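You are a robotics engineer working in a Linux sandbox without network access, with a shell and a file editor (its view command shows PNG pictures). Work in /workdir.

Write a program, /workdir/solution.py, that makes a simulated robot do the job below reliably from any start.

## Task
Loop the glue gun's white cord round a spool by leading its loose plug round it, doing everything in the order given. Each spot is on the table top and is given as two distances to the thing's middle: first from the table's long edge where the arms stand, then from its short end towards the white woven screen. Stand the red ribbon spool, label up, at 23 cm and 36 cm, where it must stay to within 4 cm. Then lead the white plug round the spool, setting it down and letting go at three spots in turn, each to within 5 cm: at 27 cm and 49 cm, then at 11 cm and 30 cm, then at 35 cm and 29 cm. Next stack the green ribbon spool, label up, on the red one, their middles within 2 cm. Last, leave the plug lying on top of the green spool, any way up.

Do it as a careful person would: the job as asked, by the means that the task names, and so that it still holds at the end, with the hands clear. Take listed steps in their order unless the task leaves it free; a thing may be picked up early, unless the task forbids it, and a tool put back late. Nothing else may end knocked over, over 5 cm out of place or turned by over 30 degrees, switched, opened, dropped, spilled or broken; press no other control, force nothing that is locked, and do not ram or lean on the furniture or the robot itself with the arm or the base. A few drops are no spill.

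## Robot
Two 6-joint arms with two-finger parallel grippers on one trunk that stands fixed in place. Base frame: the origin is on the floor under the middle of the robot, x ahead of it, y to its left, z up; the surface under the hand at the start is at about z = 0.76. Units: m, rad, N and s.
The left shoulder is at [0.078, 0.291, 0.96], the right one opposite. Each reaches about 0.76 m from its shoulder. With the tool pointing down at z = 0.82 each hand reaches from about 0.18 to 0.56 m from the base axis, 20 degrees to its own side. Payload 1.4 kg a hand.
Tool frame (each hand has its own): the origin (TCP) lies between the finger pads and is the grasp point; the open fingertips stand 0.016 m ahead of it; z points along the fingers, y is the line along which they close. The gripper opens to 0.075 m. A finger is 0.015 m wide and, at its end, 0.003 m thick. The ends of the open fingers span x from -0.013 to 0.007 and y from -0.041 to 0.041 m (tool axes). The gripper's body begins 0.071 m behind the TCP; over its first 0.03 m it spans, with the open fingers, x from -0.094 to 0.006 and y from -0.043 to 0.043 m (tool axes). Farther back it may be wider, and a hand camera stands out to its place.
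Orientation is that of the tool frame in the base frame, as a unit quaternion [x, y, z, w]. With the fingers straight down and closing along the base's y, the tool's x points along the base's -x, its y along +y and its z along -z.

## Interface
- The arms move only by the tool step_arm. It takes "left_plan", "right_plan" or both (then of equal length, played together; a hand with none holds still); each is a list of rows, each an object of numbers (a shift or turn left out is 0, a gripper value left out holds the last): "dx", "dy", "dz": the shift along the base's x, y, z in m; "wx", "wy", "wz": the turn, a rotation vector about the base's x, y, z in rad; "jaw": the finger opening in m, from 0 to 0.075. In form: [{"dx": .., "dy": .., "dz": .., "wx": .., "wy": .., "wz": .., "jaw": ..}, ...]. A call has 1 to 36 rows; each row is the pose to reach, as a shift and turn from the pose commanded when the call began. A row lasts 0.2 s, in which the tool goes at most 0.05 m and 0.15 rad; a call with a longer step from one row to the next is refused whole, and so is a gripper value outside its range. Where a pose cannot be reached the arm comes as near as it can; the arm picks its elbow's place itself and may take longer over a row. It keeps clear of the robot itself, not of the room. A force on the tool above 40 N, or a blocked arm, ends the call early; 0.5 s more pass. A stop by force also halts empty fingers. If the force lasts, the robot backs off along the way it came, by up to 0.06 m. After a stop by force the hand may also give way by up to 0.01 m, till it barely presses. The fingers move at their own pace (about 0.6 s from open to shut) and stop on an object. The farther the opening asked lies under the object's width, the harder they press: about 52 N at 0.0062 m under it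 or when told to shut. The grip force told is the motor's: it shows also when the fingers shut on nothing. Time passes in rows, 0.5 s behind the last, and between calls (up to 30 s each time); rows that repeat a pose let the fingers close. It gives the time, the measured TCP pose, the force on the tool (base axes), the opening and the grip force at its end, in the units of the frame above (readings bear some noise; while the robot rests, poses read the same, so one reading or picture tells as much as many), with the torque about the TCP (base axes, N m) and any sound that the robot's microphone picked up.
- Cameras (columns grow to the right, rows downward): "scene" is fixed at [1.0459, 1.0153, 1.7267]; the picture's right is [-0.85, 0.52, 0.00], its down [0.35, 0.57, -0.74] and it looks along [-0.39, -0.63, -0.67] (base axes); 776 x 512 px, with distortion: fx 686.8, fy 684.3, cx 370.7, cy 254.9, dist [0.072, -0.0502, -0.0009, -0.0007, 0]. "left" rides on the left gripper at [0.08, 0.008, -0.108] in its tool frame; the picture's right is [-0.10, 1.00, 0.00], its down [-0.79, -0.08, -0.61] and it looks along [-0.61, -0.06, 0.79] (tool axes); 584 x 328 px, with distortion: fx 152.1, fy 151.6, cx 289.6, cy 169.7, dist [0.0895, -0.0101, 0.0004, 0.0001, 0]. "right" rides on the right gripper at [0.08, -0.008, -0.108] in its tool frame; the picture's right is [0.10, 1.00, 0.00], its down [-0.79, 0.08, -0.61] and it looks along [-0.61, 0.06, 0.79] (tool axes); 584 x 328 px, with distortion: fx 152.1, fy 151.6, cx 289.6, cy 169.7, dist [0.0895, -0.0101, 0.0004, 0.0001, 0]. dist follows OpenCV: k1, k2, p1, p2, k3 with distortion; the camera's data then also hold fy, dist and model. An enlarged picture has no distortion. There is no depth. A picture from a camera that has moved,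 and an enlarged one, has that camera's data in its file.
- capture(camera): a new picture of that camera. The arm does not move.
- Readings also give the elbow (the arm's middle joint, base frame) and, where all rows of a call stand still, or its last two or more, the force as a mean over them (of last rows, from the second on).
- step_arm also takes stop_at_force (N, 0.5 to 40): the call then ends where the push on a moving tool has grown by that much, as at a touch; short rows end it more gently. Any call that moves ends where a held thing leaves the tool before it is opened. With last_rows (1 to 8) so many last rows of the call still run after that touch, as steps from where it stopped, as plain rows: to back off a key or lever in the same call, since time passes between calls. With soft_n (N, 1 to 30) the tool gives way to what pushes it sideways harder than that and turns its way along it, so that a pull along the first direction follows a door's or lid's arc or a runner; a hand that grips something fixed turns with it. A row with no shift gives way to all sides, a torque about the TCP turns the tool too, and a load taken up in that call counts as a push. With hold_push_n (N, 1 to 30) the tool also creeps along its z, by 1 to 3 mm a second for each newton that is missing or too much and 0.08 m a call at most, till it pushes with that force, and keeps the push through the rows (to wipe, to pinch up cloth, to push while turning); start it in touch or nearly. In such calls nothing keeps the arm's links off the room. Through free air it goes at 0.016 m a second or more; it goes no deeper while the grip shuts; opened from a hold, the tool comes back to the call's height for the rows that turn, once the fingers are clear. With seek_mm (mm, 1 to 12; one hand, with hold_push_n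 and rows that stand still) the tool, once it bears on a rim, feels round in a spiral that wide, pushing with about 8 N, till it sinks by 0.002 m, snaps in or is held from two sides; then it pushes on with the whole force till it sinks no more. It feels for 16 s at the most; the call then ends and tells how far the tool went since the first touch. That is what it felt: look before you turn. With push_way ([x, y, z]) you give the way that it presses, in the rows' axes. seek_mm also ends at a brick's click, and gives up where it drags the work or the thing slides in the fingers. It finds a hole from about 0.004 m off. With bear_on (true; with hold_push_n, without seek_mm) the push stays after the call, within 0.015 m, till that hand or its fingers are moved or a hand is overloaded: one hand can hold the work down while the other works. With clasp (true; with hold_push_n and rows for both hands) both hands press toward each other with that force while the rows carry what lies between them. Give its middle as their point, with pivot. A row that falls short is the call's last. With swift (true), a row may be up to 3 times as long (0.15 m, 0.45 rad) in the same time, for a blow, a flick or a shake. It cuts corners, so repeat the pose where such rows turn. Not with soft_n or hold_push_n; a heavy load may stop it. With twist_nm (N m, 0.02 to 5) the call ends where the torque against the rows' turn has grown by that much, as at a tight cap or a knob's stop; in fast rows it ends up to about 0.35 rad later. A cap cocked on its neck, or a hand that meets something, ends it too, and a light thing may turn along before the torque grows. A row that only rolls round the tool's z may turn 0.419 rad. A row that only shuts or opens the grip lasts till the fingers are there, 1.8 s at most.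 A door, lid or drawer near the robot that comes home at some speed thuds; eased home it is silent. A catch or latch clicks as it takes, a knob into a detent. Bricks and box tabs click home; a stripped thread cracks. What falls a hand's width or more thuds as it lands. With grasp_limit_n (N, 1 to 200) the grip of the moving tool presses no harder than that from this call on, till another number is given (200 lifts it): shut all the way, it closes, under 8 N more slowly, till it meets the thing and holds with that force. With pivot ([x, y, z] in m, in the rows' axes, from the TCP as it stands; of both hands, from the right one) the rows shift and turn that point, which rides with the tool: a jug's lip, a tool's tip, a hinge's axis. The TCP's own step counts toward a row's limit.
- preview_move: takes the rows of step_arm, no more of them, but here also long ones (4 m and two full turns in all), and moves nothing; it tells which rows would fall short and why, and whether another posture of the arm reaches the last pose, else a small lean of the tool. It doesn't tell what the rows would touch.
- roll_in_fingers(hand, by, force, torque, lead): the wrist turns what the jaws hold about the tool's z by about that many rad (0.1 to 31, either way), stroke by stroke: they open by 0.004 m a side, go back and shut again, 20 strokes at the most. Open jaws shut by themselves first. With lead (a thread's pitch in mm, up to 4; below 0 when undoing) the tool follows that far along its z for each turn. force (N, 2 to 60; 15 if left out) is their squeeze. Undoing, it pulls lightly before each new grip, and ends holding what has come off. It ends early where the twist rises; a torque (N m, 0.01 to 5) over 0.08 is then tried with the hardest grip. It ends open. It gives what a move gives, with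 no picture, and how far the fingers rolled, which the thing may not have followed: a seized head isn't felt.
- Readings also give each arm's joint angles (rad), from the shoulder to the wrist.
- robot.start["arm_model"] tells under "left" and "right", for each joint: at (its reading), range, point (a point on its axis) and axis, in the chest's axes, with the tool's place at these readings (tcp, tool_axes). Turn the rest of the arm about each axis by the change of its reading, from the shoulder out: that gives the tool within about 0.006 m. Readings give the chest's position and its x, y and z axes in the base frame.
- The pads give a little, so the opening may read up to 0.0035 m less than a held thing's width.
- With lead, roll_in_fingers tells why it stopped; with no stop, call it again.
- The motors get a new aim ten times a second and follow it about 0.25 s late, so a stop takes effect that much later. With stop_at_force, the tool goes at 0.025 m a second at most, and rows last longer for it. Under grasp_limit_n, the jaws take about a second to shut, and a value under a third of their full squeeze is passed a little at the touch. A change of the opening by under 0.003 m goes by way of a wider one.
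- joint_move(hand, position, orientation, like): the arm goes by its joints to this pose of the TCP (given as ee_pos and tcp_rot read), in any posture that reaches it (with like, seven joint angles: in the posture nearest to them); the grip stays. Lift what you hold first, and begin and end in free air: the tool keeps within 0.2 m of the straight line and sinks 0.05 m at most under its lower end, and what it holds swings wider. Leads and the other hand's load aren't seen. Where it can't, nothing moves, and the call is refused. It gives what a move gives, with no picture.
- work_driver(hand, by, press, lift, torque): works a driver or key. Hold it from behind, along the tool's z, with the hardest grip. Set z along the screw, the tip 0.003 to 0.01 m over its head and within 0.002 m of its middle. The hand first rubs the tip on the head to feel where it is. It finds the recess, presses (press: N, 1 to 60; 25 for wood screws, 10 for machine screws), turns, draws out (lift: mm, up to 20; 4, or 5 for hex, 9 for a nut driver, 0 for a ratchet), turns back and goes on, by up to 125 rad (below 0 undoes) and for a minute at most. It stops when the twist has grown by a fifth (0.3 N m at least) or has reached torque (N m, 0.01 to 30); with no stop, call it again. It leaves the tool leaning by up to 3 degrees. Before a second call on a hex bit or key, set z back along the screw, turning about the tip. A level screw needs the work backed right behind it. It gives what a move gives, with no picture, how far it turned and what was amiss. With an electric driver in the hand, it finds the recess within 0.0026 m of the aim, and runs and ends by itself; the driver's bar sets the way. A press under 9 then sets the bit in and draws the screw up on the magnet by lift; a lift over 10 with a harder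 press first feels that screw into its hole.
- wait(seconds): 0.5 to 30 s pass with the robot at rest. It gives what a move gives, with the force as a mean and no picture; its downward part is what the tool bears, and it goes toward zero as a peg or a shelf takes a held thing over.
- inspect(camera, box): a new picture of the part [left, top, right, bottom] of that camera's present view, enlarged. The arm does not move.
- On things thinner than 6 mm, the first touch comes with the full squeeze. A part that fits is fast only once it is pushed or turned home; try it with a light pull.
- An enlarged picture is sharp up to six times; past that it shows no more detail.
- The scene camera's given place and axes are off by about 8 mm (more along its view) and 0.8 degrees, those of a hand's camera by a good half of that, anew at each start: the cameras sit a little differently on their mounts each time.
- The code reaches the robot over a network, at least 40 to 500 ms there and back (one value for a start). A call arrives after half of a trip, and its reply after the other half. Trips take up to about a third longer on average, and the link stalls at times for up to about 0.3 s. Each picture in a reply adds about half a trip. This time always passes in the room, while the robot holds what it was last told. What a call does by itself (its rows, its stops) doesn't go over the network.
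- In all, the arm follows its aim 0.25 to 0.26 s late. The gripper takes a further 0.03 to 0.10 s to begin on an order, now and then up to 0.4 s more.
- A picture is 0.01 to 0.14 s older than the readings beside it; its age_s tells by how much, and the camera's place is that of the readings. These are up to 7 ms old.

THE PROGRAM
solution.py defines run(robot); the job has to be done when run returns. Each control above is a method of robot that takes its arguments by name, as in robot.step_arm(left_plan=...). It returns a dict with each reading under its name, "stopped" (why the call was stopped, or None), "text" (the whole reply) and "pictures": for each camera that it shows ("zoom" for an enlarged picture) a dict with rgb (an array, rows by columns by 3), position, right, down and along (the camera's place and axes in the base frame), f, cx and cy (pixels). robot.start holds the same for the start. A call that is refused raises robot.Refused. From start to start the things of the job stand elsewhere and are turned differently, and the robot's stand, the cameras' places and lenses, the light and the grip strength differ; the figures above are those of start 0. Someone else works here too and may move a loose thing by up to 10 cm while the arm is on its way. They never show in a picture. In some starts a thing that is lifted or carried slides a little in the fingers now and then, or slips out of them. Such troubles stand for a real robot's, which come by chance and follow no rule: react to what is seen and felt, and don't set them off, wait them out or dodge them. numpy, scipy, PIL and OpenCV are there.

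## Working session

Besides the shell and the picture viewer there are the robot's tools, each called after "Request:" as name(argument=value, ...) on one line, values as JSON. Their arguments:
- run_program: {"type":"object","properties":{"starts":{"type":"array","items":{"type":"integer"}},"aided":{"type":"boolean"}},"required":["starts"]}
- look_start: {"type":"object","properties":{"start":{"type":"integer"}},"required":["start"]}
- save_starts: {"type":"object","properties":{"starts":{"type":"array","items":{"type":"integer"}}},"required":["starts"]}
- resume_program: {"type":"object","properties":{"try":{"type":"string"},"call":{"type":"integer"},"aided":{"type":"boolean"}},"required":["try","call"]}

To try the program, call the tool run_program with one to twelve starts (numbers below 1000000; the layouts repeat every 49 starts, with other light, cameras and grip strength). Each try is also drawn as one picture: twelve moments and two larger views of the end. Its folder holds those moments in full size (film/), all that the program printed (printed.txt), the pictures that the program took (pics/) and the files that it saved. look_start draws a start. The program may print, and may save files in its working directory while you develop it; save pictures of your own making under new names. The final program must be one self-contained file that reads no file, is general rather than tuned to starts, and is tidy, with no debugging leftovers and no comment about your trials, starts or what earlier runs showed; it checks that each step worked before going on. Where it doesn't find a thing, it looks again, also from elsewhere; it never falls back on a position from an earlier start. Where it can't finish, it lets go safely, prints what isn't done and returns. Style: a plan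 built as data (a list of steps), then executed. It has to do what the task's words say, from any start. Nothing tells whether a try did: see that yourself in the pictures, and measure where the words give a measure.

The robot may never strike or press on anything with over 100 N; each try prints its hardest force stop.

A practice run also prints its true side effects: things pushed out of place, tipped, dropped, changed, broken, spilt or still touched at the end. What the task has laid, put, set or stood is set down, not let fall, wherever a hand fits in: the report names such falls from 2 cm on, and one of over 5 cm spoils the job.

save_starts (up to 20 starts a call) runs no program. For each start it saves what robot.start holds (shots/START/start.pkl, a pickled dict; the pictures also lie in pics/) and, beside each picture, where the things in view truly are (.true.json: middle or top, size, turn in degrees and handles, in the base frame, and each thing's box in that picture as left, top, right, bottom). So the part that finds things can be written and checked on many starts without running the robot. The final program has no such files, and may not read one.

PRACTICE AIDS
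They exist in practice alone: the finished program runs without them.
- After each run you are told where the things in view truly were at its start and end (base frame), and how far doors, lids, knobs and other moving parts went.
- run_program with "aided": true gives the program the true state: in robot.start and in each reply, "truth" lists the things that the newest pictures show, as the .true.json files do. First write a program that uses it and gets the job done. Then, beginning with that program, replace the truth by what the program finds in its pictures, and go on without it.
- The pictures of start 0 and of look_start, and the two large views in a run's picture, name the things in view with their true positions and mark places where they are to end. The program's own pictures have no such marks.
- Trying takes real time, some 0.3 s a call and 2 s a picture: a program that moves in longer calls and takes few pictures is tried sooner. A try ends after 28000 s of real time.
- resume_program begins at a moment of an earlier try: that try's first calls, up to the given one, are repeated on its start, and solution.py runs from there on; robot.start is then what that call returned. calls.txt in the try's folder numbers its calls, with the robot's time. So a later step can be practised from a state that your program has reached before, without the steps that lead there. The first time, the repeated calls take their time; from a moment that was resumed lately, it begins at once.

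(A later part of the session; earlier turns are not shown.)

```bash
cd /workdir && cat src/a_head.py && cat dev/rec.py && cat dev/loop1.py && cat dev/resume.py
```

```text
"""Lead the glue gun's plug round the red spool, stack the green spool on that and lay the plug on top."""
import re
from collections import namedtuple

import cv2
import numpy as np
from scipy import ndimage
from scipy.spatial.transform import Rotation

UP = np.array([0.0, 0.0, 1.0])
FLAT = np.array([1.0, 1.0, 0.0])
TABLE_Z = 0.76
TRAVEL_Z = 0.895  # the hand's lowest point stays above this between places
PLINTH_X, PLINTH_Z = 0.152, 0.845  # the front and the top of the robot's own plinth

# Sizes of the things, in metres.
SPOOL_RADIUS, RIBBON_RADIUS, LABEL_RADIUS, SPOOL_HEIGHT = 0.035, 0.031, 0.028, 0.034
OTHER_COLOUR = {"red": "green", "green": "red"}

# The hand, in its tool frame.
OPEN = 0.075
FINGERTIP = np.array([0.007, 0.0, 0.016])


def unit(v):
    return v / np.linalg.norm(v, axis=-1, keepdims=True)


def gap(a, b):
    """Distance between places, seen from above."""
    return np.linalg.norm((np.asarray(a) - b)[..., :2], axis=-1)


def gap_to_way(point, start, end):
    """Distance from a place to a straight way, seen from above."""
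    return gap(np.linspace(start, end, 40), point).min()


def angle_between(a, b):
    return Rotation.from_matrix(a @ b.T).magnitude()


def grid(*values):
    """All combinations of the values, as one flat array for each."""
    return [part.ravel() for part in np.meshgrid(*values)]


def at_height(point, z):
    return np.array([point[0], point[1], z])


def wrap(angle):
    return (angle + np.pi) % (2 * np.pi) - np.pi


def heading(v):
    return np.arctan2(v[..., 1], v[..., 0])


def turn_z(angle):
    return Rotation.from_rotvec(np.outer(angle, UP)).as_matrix().reshape(np.shape(angle) + (3, 3))



# ---- development recorder
import pickle as _pickle, traceback as _tb
_LOG=open('log.txt','w'); _DATA=[]; _TRUTH={}
np.set_printoptions(precision=4,suppress=True,linewidth=200)
def note(*a):
    print(*[round(x,4) if isinstance(x,float) else x for x in a],file=_LOG); _LOG.flush()
class _Rec:
    def __init__(s,r): s._r=r; s.start=r.start; s.Refused=r.Refused; s.last=r.start; s.tag=''; s.n=0
    def __getattr__(s,name):
        f=getattr(s._r,name)
        def call(**kw):
            r=f(**kw); s.n+=1
            if 'time_s' in r: s.last=r
            if r.get('stopped'): note('   STOP',name,r['stopped'])
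            extra=[l for l in r['text'].split('\n') if 'sound' in l or 'short' in l or 'heard' in l]
            if extra: note('   TEXT',extra[0][:10],extra[0][-95:])
            for t in r.get('truth') or []:
                if t['name']=='glue gun plug': _TRUTH['plug']=t
            for k,p in r.get('pictures',{}).items():
                cam=kw.get('camera',k); q=dict(p); q['rgb']=None
                q['jpg']=cv2.imencode('.png',p['rgb'])[1]
                _DATA.append(dict(n=s.n,cam=cam,zoom=k=='zoom',tag=_tb.extract_stack()[-4].name+'/'+_tb.extract_stack()[-3].name,pic=q,t=s.last['time_s'],
                    truth=[t for t in r.get('truth') or [] if t['name'] in('glue gun plug','ribbon spool','craft table far end')],
                    pose=None if cam=='scene' else (np.array(s.last[cam+'_ee_pos']),Rotation.from_quat(s.last[cam+'_tcp_rot']).as_matrix()),
                    opening=None if cam=='scene' else s.last[cam+'_opening']))
            return r
        return call

def snap(j,tag):
    c=View(j.link.robot.start['pictures']['scene']).project(_O[0]+[0.14,-0.04,0.0]).astype(int); w,h=(186,123)
    c=np.clip(c,[w,h],[776-w,512-h]); r=j.link.robot.inspect(camera='scene',box=[int(c[0]-w),int(c[1]-h),int(c[0]+w),int(c[1]+h)]); _DATA[-1]['tag']=tag
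    t=_TRUTH.get('plug'); gun=[(rel(j,x['centre'])[:2],x['yaw']) for x in r['truth'] if x['name']=='hot glue gun']
    if t: note(tag,'plug',rel(j,t['centre']),(t['yaw']+270)%360-180,t['tilt'],*[rel(j,x['centre']) for x in r['truth'] if x['name']=='ribbon spool'],'call',j.link.robot.n,'t',j.link.reading['time_s'],'gun',gun)
class LoopJob(Job):
    pinning=None
    def take_turn(self,hand):
        for other in self.hands:
            if other is not hand and other is not self.pinning: self.park(other)
    def pin(self,hand):
        top=self.spools['red']; rot=hand.reach.facing(top,0.55); self.pinning=hand
        tip=rot@np.array([0,0,0.016])
        hand.travel(top-tip+0.04*UP,rot,0.0); hand.settle(top-tip+0.03*UP,rot,(0.004,0.004,0.006),2)
        hand.touch_down(top[2]-tip[2],0.01); hand.shift(-0.006*UP); note('  pinned',rel(self,hand.pose()[0]+tip))
    def unpin(self):
        hand,self.pinning=self.pinning,None
        hand.shift(0.05*UP); self.park(hand)
    def low(self,hand,route,tag,mid={},level=0.0,shots=()):
        o=self.spot(*RED_SPOT)
        places=[o+[r[0],r[1],level+(r[3] if len(r)>3 else -0.008)] for r in route]; turns=np.radians([r[2] for r in route])
        for _ in range(4):
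            if self.plug_seen_by is not hand: self.search_plug(hand)
            carry=self.plan_carry(hand,places,turns)
            if carry.cost>=10: raise Unfinished('reach')
            if self.grip_plug(hand,carry.grasp): break
        else: raise Unfinished('grip')
        way=self.plug_way(places); hand.shift(0.012*UP)
        for i,pose in enumerate(zip(way-carry.rots@PLUG_GRIP,carry.rots)):
            self.pass_over(hand,pose); note_way(self,hand,i,pose)
            if hand.opening()<PLUG_WIDTHS[0]: raise Unfinished('slip')
            if i in mid: mid[i]()
            if i in shots: snap(self,f'{tag}.{i}')
        hand.settle(*pose,(0.004,0.004,0.01),2); hand.touch_down(pose[0][2]-0.018-route[-1][3] if len(route[-1])>3 else pose[0][2]-0.01,0.01)
        self.plug=self.plug._replace(centre=at_height(hand.pose()[0],TABLE_Z+level+0.025))
        snap(self,tag+'.h'); self.let_go(hand); self.park(hand); self.link.robot.wait(seconds=2); snap(self,tag)
def script(j):
    left,right=j.hands
    j.low(left,[(-0.08,-0.14,-10),(-0.17,-0.1,-45),(-0.175,-0.04,-65),(-0.175,0.07,-85),(-0.135,0.07,-70)],'s2',{3:lambda:j.pin(right)},shots=(3,))
    j.low(left,[(-0.12,0.14,-40),(0.0,0.17,-80),(0.13,0.17,-110),(0.18,0.13,-125),(0.10,0.09,-100)],'s3',shots=(4,))
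    j.unpin(); j.link.robot.wait(seconds=3); snap(j,'free')
    j.search_plug(left)
    spot=tuple((j.study_spool(left,'red')-j.corner)@j.table_axes.T)
    j.stack_spools(spot,ASIDE_SPOT); snap(j,'stacked')
    g=(j.spools['green']-j.spot(*RED_SPOT))
    j.low(left,[(g[0]+0.02,g[1]+0.11,10,-0.06),(g[0]-0.05,g[1]+0.07,10,0.0),(g[0]-0.03,g[1]-0.02,0,0.01),(g[0],g[1]-0.005,10,0.0)],'end',level=0.068)
def run(robot):
    robot=_Rec(robot); j=LoopJob(robot)
    f=[t for t in robot.start.get('truth',[]) if t['name']=='craft table far end'][0]['top']; _O[0]=np.array([f[0]-0.35+0.23,f[1]+0.22-0.36,TABLE_Z])
    note('origin',_O[0]); j.corner=np.array([f[0]-0.35,f[1]+0.22,TABLE_Z]); j.table_axes=np.array([[1.0,0,0],[0,-1.0,0]])
    try:
        for tag,(name,step,details) in list(zip('table find hand match aside red s1'.split(),PLAN))[1:]:
            _O[1]=tag; note('STEP',name,'call',robot.n); step(j,**details)
        snap(j,'s1'); note('STEP script',robot.n)
        link,j.link=j.link,None
        for h in j.hands: h.link=None
        _pickle.dump(dict(o=_O[0],job={k:v for k,v in j.__dict__.items() if k not in('hands','plug','plug_seen_by','failed_grasps')},plug=tuple(j.plug),n=robot.n,start=robot.start,
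            hands=[dict(bias=h.bias,aim=h.aim,shifts=h.shifts) for h in j.hands]),open('state.pkl','wb'))
        j.link=link
        for h in j.hands: h.link=link
        script(j); note('RESULT done')
    except Unfinished as e: note('UNFINISHED',e); snap(j,'end')
    except Exception: note('CRASH',_tb.format_exc()); print('CRASH')
    finally: _pickle.dump(_DATA,open('data.pkl','wb'))

def resumed(robot,layout):
    class R: pass
    robot=_Rec(robot)
    robot.start=_pickle.load(open(f'/workdir/shots/{layout}/start.pkl','rb'))
    j=Job(robot); j.link.reading=robot.wait(seconds=0.5)
    for h in j.hands: h.aim=h.pose()
    return robot,j
def snap(j,tag):
    r=j.link.robot.capture(camera='scene'); _DATA[-1]['tag']=tag
    t=_TRUTH['plug']; note(tag,'plug',t['centre'],t['yaw'],t['tilt'],[x['centre'] for x in r['truth'] if x['name']=='ribbon spool'],[(x['centre'],x['yaw']) for x in r['truth'] if x['name'] in('hot glue gun','wooden slat')],'call',j.link.robot.n)
```

View /workdir/runs/051_start820032/film/11_877s.png

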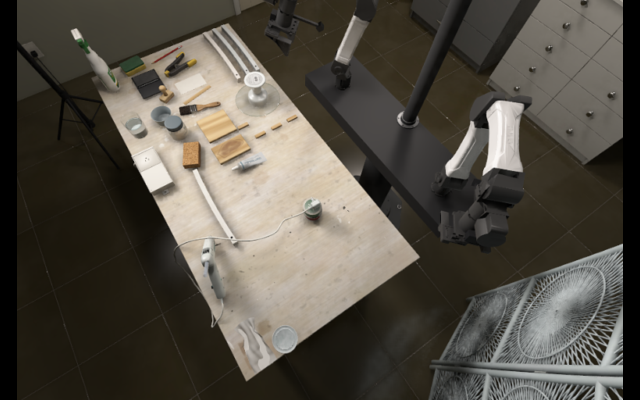

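```bash
cd /workdir && grep -l "LoopJob" runs/*/solution.py; for d in $(grep -l "LoopJob" runs/*/solution.py | xargs -n1 dirname); do echo == $d; grep -v "^FIND\|^PLUG\|^TRACK\|  plan" $d/log.txt | tail -22 | cut -c1-230; done; ls runs | cut -c1-3 | uniq -c | tr '\n' ' '; cat dev/stages.py | head -40; ls sur
```

```text
runs/031_start0/solution.py
runs/031_start1/solution.py
runs/031_start10/solution.py
runs/031_start3/solution.py
runs/031_start45/solution.py
== runs/031_start0
   spool red l [5.  4.9 2.7] 1.32 err [ 0.5  0.7 -0.7] i 59 call 287
  down 0.0107 -0.0086 r 0.458 [12.6 -1.5  1.5  0.2  0.2]
   spool green l None 0.56 err i 60 call 298
   spool green l None 0.56 err i 60 call 298
   spool green l None 0.56 err i 62 call 300
   spool green l None 0.56 err i 62 call 300
   spool green l None 0.56 err i 65 call 305
   spool green l None 0.56 err i 65 call 305
   spool green l None 0.56 err i 67 call 315
   spool green l None 0.56 err i 67 call 315
   spool green l None 0.56 err i 70 call 322
   spool green l None 0.56 err i 70 call 322
   spool green l None 0.56 err i 73 call 333
   spool green l None 0.56 err i 73 call 333
   spool green l None 0.56 err i 76 call 340
   spool green l None 0.56 err i 76 call 340
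   spool green l None 0.56 err i 79 call 351
   spool green l None 0.56 err i 79 call 351
   spool green l None 0.56 err i 82 call 362
   spool green l None 0.56 err i 82 call 362
UNFINISHED the green spool was not found
end plug [ 9.7 -3.1  1.8] 114.0 49 [3.6 0.9 1.7] [5.7 8.1 3.5] call 363 t 592.2 gun [(array([39.1, -0.9]), 74.0)]
== runs/031_start1
   TEXT left hand  r as the arm can: row 1 (row 1: the arm would meet the other arm; short by 0.004 m and 0.0 rad)
  down 0.1587 -0.0657 r 0.3389 [158.7  57.7   0.    0. ]
   TRACK -0.38 [-11.4   9.5   4.8] 102/-38/32 el75 | [-13.    6.3   2. ] 76.0 3 i 50 call 239
   TEXT left hand  r as the arm can: row 8 (row 8: the arm would meet the other arm; short by 0.011 m and 0.0 rad)
  opening 0.0 [0.0392 0.0497 0.1386] level 0.024
   TEXT left hand  m can: row 7 (row 7: joint 4 at its end (1 is at the shoulder); short by 0.009 m and 0.017 rad)
   TEXT left hand  rm can: row 9 (row 9: joint 4 at its end (1 is at the shoulder); short by 0.007 m and 0.07 rad)
   FIND 0.89 [-11.9   5.6   1.3] 77/1/10 el76 | [-13.    6.3   2. ] 76.0 3 i 51 call 245
   TEXT left hand   as the arm can: row 4 (row 4: the arm would meet the other arm; short by 0.01 m and 0.087 rad)
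     heights -26.0 -18.0 -8.0 miss 0.0032 [0.8943 0.8326]
   PLUG 0.76 [-12.1   5.9   3. ] 77/6/5 el75 | [-13.    6.3   2. ] 76.0 3 i 52 call 247
   TRACK 0.09 [-11.6   6.5   2.3] 77/18/-15 el85 | [-13.    6.3   2. ] 76.0 3 i 53 call 250
   TEXT left hand   the arm can: row 12 (row 12: the arm would meet the other arm; short by 0.008 m and 0.017 rad)
   TEXT left hand  r as the arm can: row 1 (row 1: the arm would meet the other arm; short by 0.006 m and 0.0 rad)
   TEXT left hand  r as the arm can: row 1 (row 1: the arm would meet the other arm; short by 0.004 m and 0.0 rad)
   TEXT left hand  r as the arm can: row 1 (row 1: the arm would meet the other arm; short by 0.004 m and 0.0 rad)
  down 0.0513 -0.0959 r 0.3527 [51.3 87.9  0.   0. ]
   TRACK 0.57 [-12.3   6.2   2.7] 78/4/-9 el75 | [-13.    6.3   2. ] 76.0 3 i 54 call 257
   TEXT left hand  as the arm can: row 4 (row 4: the arm would meet the other arm; short by 0.009 m and 0.017 rad)
  opening 0.0 [0.0257 0.0351 0.0926] level 0.024
UNFINISHED grip
end plug [-13.    6.3   2. ] 76.0 3 [4.3 7.1 1.7] [ 1.1 26.7  1.7] call 262 t 486.8 gun [(array([39.1, -0.9]), 74.0)]
== runs/031_start10
  at [0.0021 0.0003 0.0025] [-0.0006  0.0001  0.0002]
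  opening 0.0685
   spool red l [14.7 -0.1  3.5] 1.04 err [ 0.6 -0.7  0.1] i 65 call 336
  down 0.0001 -0.011 r 0.5289 [10.7 -6.4  2.9  3.2  3.4  0.3  0.2  0.5  0.1]
   spool green l [14.5  0.2  6.5] 1.32 err [ 0.4 -0.2 -0.3] i 66 call 350
   spool green l [14.8  0.5  6.2] 1.45 err [ 0.7  0.1 -0.6] i 67 call 353
   FOOT [-0.3  0.3  0. ] [14.1  0.6  3.4] [14.1  0.4  6.8] i 68
stacked plug [10.1  8.8  1.7] -1.0 90 [14.1  0.6  1.7] [14.1  0.4  5.1] call 355 t 678.1 gun [(array([39.1, -0.9]), 74.0)]
   TRACK 0.36 [8.7 8.8 1.1] -90/2/85 el45 | [10.1  8.8  1.7] -1.0 90 i 70 call 358
  down -0.0026 -0.015 r 0.4431 [12.   5.6  4.3  3.8  3.9  2.3  0.1  0.2]
   TRACK 0.27 [9.  8.2 1.3] -86/5/84 el22 | [10.1  8.8  1.7] -1.0 90 i 71 call 370
  opening 0.0398 [-0.0012  0.0012 -0.0025] level -0.0003
   INHAND grip [0.1 0.1 0.3] 13.0 92 0.0398 i 72
   WAY 0 l [9.6 8.8 4.3] off [ 0.3 -0.   0.9] 1 0.0398
   WAY 1 l [16.6 11.4  5.5] off [ 0.1  0.3 -0.3] 1 0.0398
   WAY 2 l [ 9.4  7.4 10.6] off [0.3 0.3 0.6] 1 0.0396
   WAY 3 l [11.6 -1.4 12.4] off [ 0.1  0.1 -0.1] 0 0.0396
   WAY 4 l [14.6 -0.3 11.4] off [ 0.1  0.5 -0.2] 1 0.0396
  down -0.0235 -0.007 r 0.5284 [15.1  5.6  2.6  4.4  4.8  3.8  2.3  5.3  4.5  3.5  2.9  4.5]
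end.h plug [14.6 -0.   6.6] 39.0 93 [17.9  2.1  1.7] [20.2  2.1  5.1] call 394 t 737.1 gun [(array([39.1, -0.9]), 74.0)]
end plug [12.4 -1.5  1.6] 23.0 90 [19.3  2.4  1.7] [21.8  2.7  5.1] call 401 t 753.4 gun []
RESULT done
== runs/031_start3
   FIND 0.18 [  5.  -33.2   4.1] -7/17/17 el80 | [-13.1   5.5   2.1] -81.0 13 i 82 call 336
   PLUG none i 83
   FIND 0.11 [50.3 -8.   4.9] -40/9/46 el15 | [-13.1   5.5   2.1] -81.0 13 i 84 call 342
   FIND -0.05 [41.6 21.7  2.8] -65/-39/60 el29 | [-13.1   5.5   2.1] -81.0 13 i 85 call 345
   FIND -0.05 [ 45.  -10.2   3.7] 23/-43/71 el20 | [-13.1   5.5   2.1] -81.0 13 i 86 call 350
   FIND 0.06 [ 12.2 -33.6   4.5] 8/-21/32 el79 | [-13.1   5.5   2.1] -81.0 13 i 87 call 353
   FIND 0.24 [-21.6 -45.3   4.1] 81/-50/-98 el80 | [-13.1   5.5   2.1] -81.0 13 i 88 call 356
   PLUG none i 89
   FIND 0.15 [  2.2 -37.6   4.3] 3/-4/0 el48 | [-13.1   5.5   2.1] -81.0 13 i 90 call 362
   PLUG none i 91
   FIND 0.02 [32.3 37.3  3.5] 17/1/-26 el37 | [-13.1   5.5   2.1] -81.0 13 i 92 call 368
   FIND 0.20 [ 43.9 -17.6   2.9] 41/8/22 el30 | [-13.1   5.5   2.1] -81.0 13 i 93 call 373
   PLUG none i 94
   FIND 0.13 [  5.  -36.3   4.5] 31/-23/53 el58 | [-13.1   5.5   2.1] -81.0 13 i 95 call 379
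   PLUG none i 96
   FIND -0.04 [ 30.1 -25.6   2.7] -48/-41/32 el44 | [-13.1   5.5   2.1] -81.0 13 i 97 call 385
   FIND 0.19 [ 11.3 -34.9   3.2] 176/-25/-16 el55 | [-13.1   5.5   2.1] -81.0 13 i 98 call 388
   PLUG none i 99
   FIND 0.14 [ 30.7 -39.3   1.5] 82/-1/-92 el47 | [-13.1   5.5   2.1] -81.0 13 i 100 call 394
   PLUG none i 101
UNFINISHED the plug was not found
end plug [-13.1   5.5   2.1] -81.0 13 [0.9 0.7 1.7] [ 0.9 26.3  1.7] call 398 t 994.2 gun []
== runs/031_start45
   spool green l [17.5 -1.7  6.6] 1.44 err [ 0.2  0.7 -0.2] i 62 call 329
  at [ 0.0021 -0.0017 -0.0006] [ 0.0002  0.0006 -0.0001]
  opening 0.0684
  down 0.0 -0.0128 r 0.5736 [14.9 -4.3  0.   0.   2.9  5.8  1.   3.9  0.8  0.5]
   spool green l [17.  -2.1  6.6] 1.44 err [ 0.2  0.5 -0.2] i 63 call 349
   spool green l [17.  -2.   6.5] 1.46 err [ 0.2  0.6 -0.3] i 64 call 352
   FOOT [-0.5  0.2  0. ] [16.5 -2.4  3.4] [16.8 -2.6  6.8] i 65
stacked plug [ 9.2 10.7  1.9] -23.0 57 [16.5 -2.4  1.7] [16.8 -2.6  5.1] call 354 t 589.3 gun [(array([39.1, -0.9]), 74.0)]
   TRACK 0.57 [9.4 8.7 0.6] -57/27/45 el37 | [ 9.2 10.7  1.9] -23.0 57 i 67 call 357
  down -0.0001 -0.0151 r 0.4719 [11.3  2.5  2.9  2.7  2.3  3.   0.2  0.3]
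   TRACK 0.38 [ 8.7 10.1  2.1] -56/26/48 el17 | [ 9.2 10.7  1.9] -23.0 57 i 68 call 368
  opening 0.0345 [0.0003 0.0005 0.0001] level -0.0009
   INHAND grip [0.5 0.4 0.2] -23.0 57 0.0345 i 69
   WAY 0 l [ 8.9 10.4  4.3] off [ 0.4 -0.   1. ] 1 0.0342
   WAY 1 l [18.8  9.2  5.7] off [ 0.  -0.1 -0.5] 1 0.0342
   WAY 2 l [11.6  5.3 10.5] off [ 0.2 -0.1  0.8] 1 0.0342
   WAY 3 l [13.9 -3.5 12.6] off [-0.  -0.3 -0.4] 1 0.0342
   WAY 4 l [16.4 -2.2 11.5] off [ 0.5 -0.1 -0.3] 1 0.0342
  down -0.0216 -0.007 r 0.5727 [15.8  8.4  5.6  2.7  4.4  3.6  4.3  4.4  3.7  5.   3.7]
end.h plug [16.8 -1.9  6.8] -13.0 58 [16.5 -2.4  1.7] [25.2 -4.1  3.5] call 392 t 636.5 gun [(array([39.1, -0.9]), 74.0)]
end plug [16.8 -2.8  5.3] 37.0 56 [16.5 -2.4  1.7] [25.3 -3.2  3.5] call 399 t 649.2 gun []
RESULT done
      6 018       1 019       2 020      12 021       1 022       2 023       6 024      12 025      10 026       6 027       1 028      10 029      10 030       5 031      12 032      12 033      10 034      12 035       1 036       1 037      12 038      12 039      12 040       2 041       6 042       6 043       8 044      10 045      10 046       1 047       1 048      12 049      12 050      12 051 import sys; sys.path.insert(0,'/workdir/dev')
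from sheet import *
import glob
for f in ('a_head','b_view'): exec(open(f'/workdir/src/{f}.py').read())
ims=[];L=[]; tags=sys.argv[1].split(',')
for r in sum([sorted(glob.glob('/workdir/runs/'+a.replace('_','_start'))) for a in sys.argv[2:]],[]):
  D=data(r); l=open(r+'/log.txt').readline(); o=np.array(l[l.index('[')+1:l.index(']')].split(),float)
  for t in tags:
    d=[d for d in D if d['cam']=='scene' and d['tag']==t]
    if not d: ims.append(np.zeros((10,10,3))); L.append(''); continue
    d=d[-1]; v=View(d['pic']); im=v.rgb
    if not d['zoom']:
        c=v.project(o+[0.08,-0.08,0.02]).astype(int); im=np.pad(v.rgb,((200,200),(200,200),(0,0)))[c[1]+200-100:c[1]+200+100,c[0]+200-150:c[0]+200+150]
    ims.append(im); L.append(r.split('/')[-1].replace('start','')+' '+t)
n=len(tags) if len(tags)>2 else 6 if len(ims)>8 else 4
n=n if n<7 else (n+1)//2
sheet(ims,w=min(400,1900//n),cols=n,labels=L,aspect=0.66)
cmp.py
fit.py
fit2.out
fit2.py
fit3.log
fit3.py
grid.py
model.py
p2.py
p3.py
p4.py
p5.py
p6.py
p7.py
p8.py
p9.py
pol.py
q1.py
t.py
```

```bash
cd /workdir && cat dev/whole.py; cat dev/brief.py | head -40; cat runs/051_start820032/calls.txt | head -5; ls dev/exp*.py; tail -30 dev/exp3.py
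```

```text
import sys; sys.path.insert(0,'/workdir/dev')
from sheet import *
import glob
ims=[];L=[]; tags=sys.argv[1].split(',')
for r in sum([sorted(glob.glob('/workdir/runs/'+a.replace('_','_start'))) for a in sys.argv[2:]],[]):
  D=data(r)
  for t in tags:
    d=[d for d in D if d['cam']=='scene' and d['tag']==t][-1]; ims.append(d['pic']['rgb'][40:480,60:520]); L.append(t)
sheet(ims,w=460,cols=4,labels=L,aspect=0.95)
import sys,re,ast,numpy as np
for run in sys.argv[1:]:
    print('==',run); out=[]; L=open(run+'/log.txt').read().split('\n'); txt=0
    for i,l in enumerate(L):
        if l.startswith(('SPOT','NUDGE')): print(*out); out=[re.sub(r' +0\.76 +','',l)]
        elif 'TEXT' in l:
            if not txt: out.append('!'+re.sub(r'.*row \d+: ','',l)[:34])
            txt=1; continue
        elif 'STOP' in l: out.append('!'+l[17:70])
        elif '  opening 0.0 ' in l: out.append('MISS')
        elif '  carried' in l:
            P=[re.match(r' +PLUG (\[.*?\]) (\S+) (\S+) (\[.*\]) call (\d+)',x) for x in L[i+1:i+12]]; P=[p for p in P if p][:2]
            out.append(' => '.join(f'{p[1]} {float(p[2]):.0f}/{p[3]}' for p in P)+f' c{P[0][5]}')
        elif re.match('(spot|stacked|end)',l): out.append('spools '+re.search(r'\d (\[\[.*?\]\])',l)[1].replace(' ',''))
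        elif '  plan' in l: out.append(l[7]+'%.1f'%float(l.split()[2])+re.sub(r'[. ]+',' ',l[l.index('['):]))
        txt=0
    print(*out)
1 2.9 s step_arm
2 4.2 s step_arm
3 6.3 s step_arm
4 7.6 s step_arm
5 8.0 s inspect
dev/exp1.py
dev/exp2.py
dev/exp3.py
dev/exp4.py
dev/exp5.py
dev/exp6.py
dev/exp7.py
        for i in range(4):
            if j.move_spool('red',j.spot(0.23,0.36)+SPOOL_HEIGHT*UP) is not None: break
        j.see_plug(None)
        g=j.spot(0.27,0.49); note('SPOT1',g)
        for i in range(3):
            z=j.plug.centre[2]
            way=np.array([j.plug.centre+0.03*UP,at_height(g,z+0.06)+[-0.03,-0.01,0],at_height(g,z+0.01)])
            if j.move_plug(way,[0,0,0],g,j.hands) or gap(j.plug.centre,g)<0.08: break
        nudge(j,g); snap(j,'spot1')
        g=j.spot(0.11,0.30); note('SPOT2',g)
        way=np.r_[j.round_red([(-80,0.13),(-110,0.115),(-140,0.115),(-165,0.15),(-188,0.17)]),[at_height(g,j.plug.centre[2]+0.008)]]
        j.move_plug(way,np.radians([0,0,0,-5,-15,-45]),g,[right],left); snap(j,'spot2')
        nudge(j,g,[right],left)
        g=j.spot(0.35,0.29); note('SPOT3',g)
        way=np.r_[j.round_red([(-210,0.135),(-235,0.16),(-260,0.18),(-285,0.185),(-310,0.17)]),[at_height(g,j.plug.centre[2]+0.008)]]
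        j.move_plug(way,np.radians([0,-25,-55,-85,-115,-145]),g,[left],right); snap(j,'spot3')
        nudge(j,g,[left],right)
        j.take_turn(left); p,r=j.steadying_pose(left,0.2); left.travel(p+0.06*UP,r,OPEN); j.see_spool(left,'red')
        for i in range(4):
            if j.move_spool('green',at_height(j.spools['red'],TABLE_Z+2*SPOOL_HEIGHT),'red') is not None: break
        for h in j.hands: j.park(h)
        j.see_plug(None); snap(j,'stacked')
        g=at_height(j.spools['green'],TABLE_Z+2*SPOOL_HEIGHT); dz=2*SPOOL_HEIGHT+0.02
        way=np.array([j.plug.centre+dz*UP,at_height(g,j.plug.centre[2]+dz)])
        j.move_plug(way,np.radians([-10,-60]),g,j.hands)
        for h in j.hands: j.park(h)
        snap(j,'end')
        note('shifts',[np.median(h.shifts,0) for h in j.hands],[np.std(h.shifts,0) for h in j.hands])
    finally:
        _pickle.dump(_DATA,open('data.pkl','wb'))
```

```bash
cd /workdir && for d in runs/031_start*; do echo == $d; grep -E "^(s1|s2|s3|free|stacked|end|origin|  pinned|UNFIN)" $d/log.txt | cut -c1-170; done; cat dev/sheet.py; python3 dev/stages.py s1,s2.3,s2,s3.4,s3,free 031_0 031_10 031_45; head -30 sur/model.py
```

```text
== runs/031_start0
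origin [0.43 0.09 0.76]
s1.h plug [  3.  -13.3   2.1] -129.0 4 [0.5 0.2 1.7] [ 1.5 26.2  1.7] call 134 t 212.7 gun []
s1 plug [  3.1 -13.    2. ] -104.0 2 [0.5 0.2 1.7] [ 1.5 26.2  1.7] call 144 t 234.8 gun [(array([39.1, -0.9]), 74.0)]
  pinned [ -5.8 -16.6  17.3]
s2.3 plug [-17.2  -5.    3.2] -169.0 4 [0.5 0.2 1.7] [ 1.5 26.2  1.7] call 185 t 311.4 gun []
s2.h plug [-13.2   5.7   2. ] -174.0 1 [0.5 0.2 1.7] [ 1.5 26.2  1.7] call 196 t 322.9 gun []
s2 plug [-12.9   5.9   2. ] -172.0 9 [0.5 0.2 1.7] [ 1.5 26.2  1.7] call 203 t 335.3 gun []
s3.4 plug [16.6 14.5  3. ] 58.0 4 [8.9 8.1 1.7] [ 2.7 26.9  1.7] call 235 t 387.7 gun [(array([39.1, -0.9]), 74.0)]
s3.h plug [10.5  8.5  3. ] 80.0 6 [6.1 4.4 1.7] [ 2.7 26.9  1.7] call 245 t 397.7 gun [(array([39.1, -0.9]), 74.0)]
s3 plug [11.8 10.8  1.9] 88.0 26 [4.4 4.2 1.7] [ 2.7 26.9  1.7] call 252 t 412.7 gun []
free plug [11.8 10.8  1.9] 88.0 26 [4.4 4.2 1.7] [ 2.7 26.9  1.7] call 257 t 422.3 gun []
UNFINISHED the green spool was not found
end plug [ 9.7 -3.1  1.8] 114.0 49 [3.6 0.9 1.7] [5.7 8.1 3.5] call 363 t 592.2 gun [(array([39.1, -0.9]), 74.0)]
== runs/031_start1
origin [0.43 0.04 0.76]
s1.h plug [  3.3 -12.6   2.1] 143.0 1 [0.2 0.8 1.7] [ 1.1 26.7  1.7] call 127 t 208.8 gun []
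s1 plug [  3.5 -12.6   2.1] 144.0 6 [0.2 0.8 1.7] [ 1.1 26.7  1.7] call 137 t 228.8 gun [(array([39.1, -0.9]), 74.0)]
  pinned [-1.1 -2.7  7.6]
s2.3 plug [-17.   -3.7   2.7] 75.0 6 [0.3 0.9 1.7] [ 1.1 26.7  1.7] call 178 t 311.8 gun [(array([39.1, -0.9]), 74.0)]
s2.h plug [-13.3   6.5   2.1] 70.0 4 [4.3 7.1 1.7] [ 1.1 26.7  1.7] call 189 t 323.7 gun [(array([39.1, -0.9]), 74.0)]
s2 plug [-13.    6.3   2. ] 76.0 3 [4.3 7.1 1.7] [ 1.1 26.7  1.7] call 196 t 338.5 gun [(array([39.1, -0.9]), 74.0)]
UNFINISHED grip
end plug [-13.    6.3   2. ] 76.0 3 [4.3 7.1 1.7] [ 1.1 26.7  1.7] call 262 t 486.8 gun [(array([39.1, -0.9]), 74.0)]
== runs/031_start10
origin [0.38 0.04 0.76]
s1.h plug [  3.2 -13.4   2.1] -3.0 2 [ 0.6 -0.2  1.7] [ 1.2 27.9  1.7] call 141 t 272.4 gun [(array([39.1, -0.9]), 74.0)]
s1.h plug [  3.  -12.9   1.8] 49.0 65 [ 0.6 -0.2  1.7] [ 1.2 27.9  1.7] call 183 t 345.8 gun [(array([39.1, -0.9]), 74.0)]
s1 plug [  3.3 -12.8   1.8] 47.0 66 [ 0.6 -0.2  1.7] [ 1.2 27.9  1.7] call 193 t 366.2 gun [(array([39.1, -0.9]), 74.0)]
  pinned [ -5.4 -18.5  18.3]
s2.3 plug [-18.2  -4.4   2.8] -22.0 53 [ 0.6 -0.2  1.7] [ 1.2 27.9  1.7] call 232 t 451.1 gun []
s2.h plug [-13.8   6.4   2. ] -26.0 53 [ 0.7 -0.1  1.7] [ 1.2 27.9  1.7] call 242 t 464.4 gun []
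s2 plug [-13.9   5.9   1.8] -5.0 66 [1.7 1.5 1.7] [ 1.2 27.9  1.7] call 249 t 478.7 gun []
s3.4 plug [18.2 12.9  3.8] -107.0 65 [12.9  1.9  1.7] [ 1.2 27.9  1.7] call 281 t 537.4 gun [(array([39.1, -0.9]), 74.0)]
s3.h plug [10.2  9.   1.8] -79.0 65 [13.1  1.   1.7] [ 1.2 27.9  1.7] call 292 t 551.8 gun [(array([39.1, -0.9]), 74.0)]
s3 plug [10.1  8.8  1.7] -1.0 90 [14.1  0.6  1.7] [ 1.2 27.9  1.7] call 299 t 566.8 gun []
free plug [10.1  8.8  1.7] -1.0 90 [14.1  0.6  1.7] [ 1.2 27.9  1.7] call 304 t 577.4 gun []
stacked plug [10.1  8.8  1.7] -1.0 90 [14.1  0.6  1.7] [14.1  0.4  5.1] call 355 t 678.1 gun [(array([39.1, -0.9]), 74.0)]
end.h plug [14.6 -0.   6.6] 39.0 93 [17.9  2.1  1.7] [20.2  2.1  5.1] call 394 t 737.1 gun [(array([39.1, -0.9]), 74.0)]
end plug [12.4 -1.5  1.6] 23.0 90 [19.3  2.4  1.7] [21.8  2.7  5.1] call 401 t 753.4 gun []
== runs/031_start3
origin [0.48 0.04 0.76]
s1.h plug [  2.3 -12.1   2. ] -34.0 6 [0.5 0.4 1.7] [ 0.9 26.3  1.7] call 122 t 226.4 gun [(array([39.1, -0.9]), 74.0)]
s1 plug [  2.4 -12.6   2. ] -16.0 9 [0.5 0.4 1.7] [ 0.9 26.3  1.7] call 132 t 249.1 gun [(array([39.1, -0.9]), 74.0)]
  pinned [0.5 0.3 4.7]
s2.3 plug [-16.7  -4.5   2.5] -81.0 9 [0.6 0.5 1.7] [ 0.9 26.3  1.7] call 176 t 342.0 gun [(array([39.1, -0.9]), 74.0)]
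s2.h plug [-12.7   5.6   2.1] -87.0 6 [0.6 0.5 1.7] [ 0.9 26.3  1.7] call 186 t 354.7 gun [(array([39.1, -0.9]), 74.0)]
s2 plug [-13.1   5.5   2.1] -81.0 13 [0.7 0.6 1.7] [ 0.9 26.3  1.7] call 193 t 370.1 gun [(array([39.1, -0.9]), 74.0)]
UNFINISHED the plug was not found
end plug [-13.1   5.5   2.1] -81.0 13 [0.9 0.7 1.7] [ 0.9 26.3  1.7] call 398 t 994.2 gun []
== runs/031_start45
origin [0.43 0.14 0.76]
s1.h plug [  3.3 -14.    2. ] 55.0 1 [ 0.6 -0.8  1.7] [ 1.4 27.4  1.7] call 145 t 243.9 gun [(array([39.1, -0.9]), 74.0)]
s1 plug [  3.7 -13.8   2. ] 58.0 11 [ 0.6 -0.8  1.7] [ 1.4 27.4  1.7] call 155 t 265.7 gun [(array([39.1, -0.9]), 74.0)]
  pinned [ -5.9 -19.    0.9]
s2.3 plug [-17.7  -4.8   3.1] -8.0 12 [ 0.6 -0.8  1.7] [ 1.4 27.4  1.7] call 203 t 352.3 gun []
s2.h plug [-13.5   6.4   2.1] -14.0 11 [1.1 0.9 1.7] [ 1.4 27.4  1.7] call 214 t 364.0 gun []
s2 plug [-13.5   6.1   2.1] -8.0 9 [1.1 1.  1.7] [ 1.4 27.4  1.7] call 221 t 376.9 gun []
s3.4 plug [18.  12.5  4. ] -118.0 11 [12.8  0.2  1.7] [ 1.4 27.4  1.7] call 251 t 427.2 gun [(array([39.1, -0.9]), 74.0)]
s3.h plug [10.3  8.4  2.1] -91.0 11 [13.1 -2.4  1.7] [ 1.4 27.4  1.7] call 263 t 439.7 gun [(array([39.1, -0.9]), 74.0)]
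s3 plug [ 9.2 10.7  1.9] -23.0 57 [16.3 -2.3  1.7] [ 1.4 27.4  1.7] call 270 t 454.8 gun []
free plug [ 9.2 10.7  1.9] -23.0 57 [16.3 -2.3  1.7] [ 1.4 27.4  1.7] call 275 t 464.0 gun []
stacked plug [ 9.2 10.7  1.9] -23.0 57 [16.5 -2.4  1.7] [16.8 -2.6  5.1] call 354 t 589.3 gun [(array([39.1, -0.9]), 74.0)]
end.h plug [16.8 -1.9  6.8] -13.0 58 [16.5 -2.4  1.7] [25.2 -4.1  3.5] call 392 t 636.5 gun [(array([39.1, -0.9]), 74.0)]
end plug [16.8 -2.8  5.3] 37.0 56 [16.5 -2.4  1.7] [25.3 -3.2  3.5] call 399 t 649.2 gun []
import sys,pickle,cv2,numpy as np
def data(run):
    D=pickle.load(open(run+'/data.pkl','rb'))
    for d in D:
        if d['pic'].get('jpg') is not None: d['pic']['rgb']=cv2.imdecode(d['pic'].pop('jpg'),1)
    return D
def sheet(ims,out='/workdir/dev/a.png',w=300,cols=6,labels=None,aspect=0.6):
    o=[]
    for i,im in enumerate(ims):
        if im.ndim==2: im=np.dstack([im]*3)
        im=np.clip(im,0,255).astype(np.uint8)
        h=int(w*aspect); s=min(w/im.shape[1],h/im.shape[0])
        im=cv2.resize(np.ascontiguousarray(im[:,:,::-1]),(int(im.shape[1]*s),int(im.shape[0]*s)),interpolation=cv2.INTER_AREA)
        im=np.pad(im,((0,h-im.shape[0]),(0,w-im.shape[1]),(0,0)))
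        cv2.putText(im,str(labels[i] if labels else i),(3,14),0,0.45,(255,0,255),1); o.append(im)
    while len(o)%cols: o.append(o[0]*0)
    cv2.imwrite(out,np.vstack([np.hstack(o[i:i+cols]) for i in range(0,len(o),cols)]))
if __name__=='__main__':
    D=data(sys.argv[1])
    idx=[i for i,d in enumerate(D) if len(sys.argv)<3 or eval(sys.argv[2])]
    w=int(sys.argv[3]) if len(sys.argv)>3 else 300
    sheet([D[i]['pic']['rgb'] for i in idx],w=w,cols=1800//w,labels=[f"{i} c{D[i]['n']} {D[i]['cam']} {D[i]['tag']}" for i in idx])
"""Own rough model of cord, plug and spools. Frame: red spool's goal is the origin, table top z=0."""
import numpy as np, mujoco, cv2
from scipy.spatial.transform import Rotation as R
from scipy.interpolate import CubicSpline
P0=dict(EI=1.9e-3,w=0.03,mp=0.03,ms=0.016,mu=0.35,muc=0.7,mus=0.5,damp=0.15,seg=0.036,pin=0.0095,length=1.12)
def rest_curve(px,py,yaw,deep):
    c=np.radians(yaw+90); d=np.array([np.cos(c),np.sin(c),0]); P=np.array([px,py,0.03])
    e=P+0.03*d; k=e+0.04*d-[0,0,0.004]
    h=abs((np.degrees(c)+180)%360-180)
    ys=k[1]+0.02*d[1]-0.01
    pts=[e,e+0.02*d,k]
    if h>100:
        s=np.sign(d[1]) or 1
        pts+=[[k[0]+0.012,k[1]+s*0.025*min(1,(180-h)/40),0.008]]
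        pts+=[[0.5*(k[0]+0.293)+0.02,k[1]+s*0.035*min(1,(180-h)/40),0.004]]
    elif k[0]<0.2: pts+=[[0.5*(k[0]+0.293),0.5*(k[1]+ys)+0.01*d[1],0.008]]
    ye=min(ys-0.04,-0.17)
    if k[0]<0.27: pts+=[[0.293,ys,0.031]]
    pts+=[[0.39,min(0.5*(ys+ye),-0.135),0.018],[0.475,ye,0.004],[0.515,ye+0.01,-0.06],[0.52,ye+0.06,-0.75*deep],[0.52,-0.02,-deep],[0.515,0.105,-0.62*deep],[0.497,0.165,-0.03],[0.46,0.15,0.01],[0.43,0.11,0.016]]
    pts=np.array(pts,float); t=np.r_[0,np.cumsum(np.linalg.norm(np.diff(pts,axis=0),axis=1))]
    q=CubicSpline(t,pts)(np.linspace(0,t[-1],600)); return P,q
class Sim:
    def __init__(s,px,py,yaw,red=(0,0),green=(-0.1,-0.2),**kw):
        p=s.p={**P0,**kw}
        for dp in np.arange(0.1,0.4,0.005):
            P,q=rest_curve(px,py,yaw,dp)
            if np.linalg.norm(np.diff(q,axis=0),axis=1).sum()>p['length']: break
        L=np.r_[0,np.cumsum(np.linalg.norm(np.diff(q,axis=0),axis=1))]; s.L=L[-1]
        n=int(round(L[-1]/p['seg'])); q=np.stack([np.interp(np.linspace(0,L[-1],n+1),L,q[:,i]) for i in range(3)],1)[::-1]; l=L[-1]/n
        f=lambda v:' '.join('%.6f'%x for x in v); k=p['EI']/l
```

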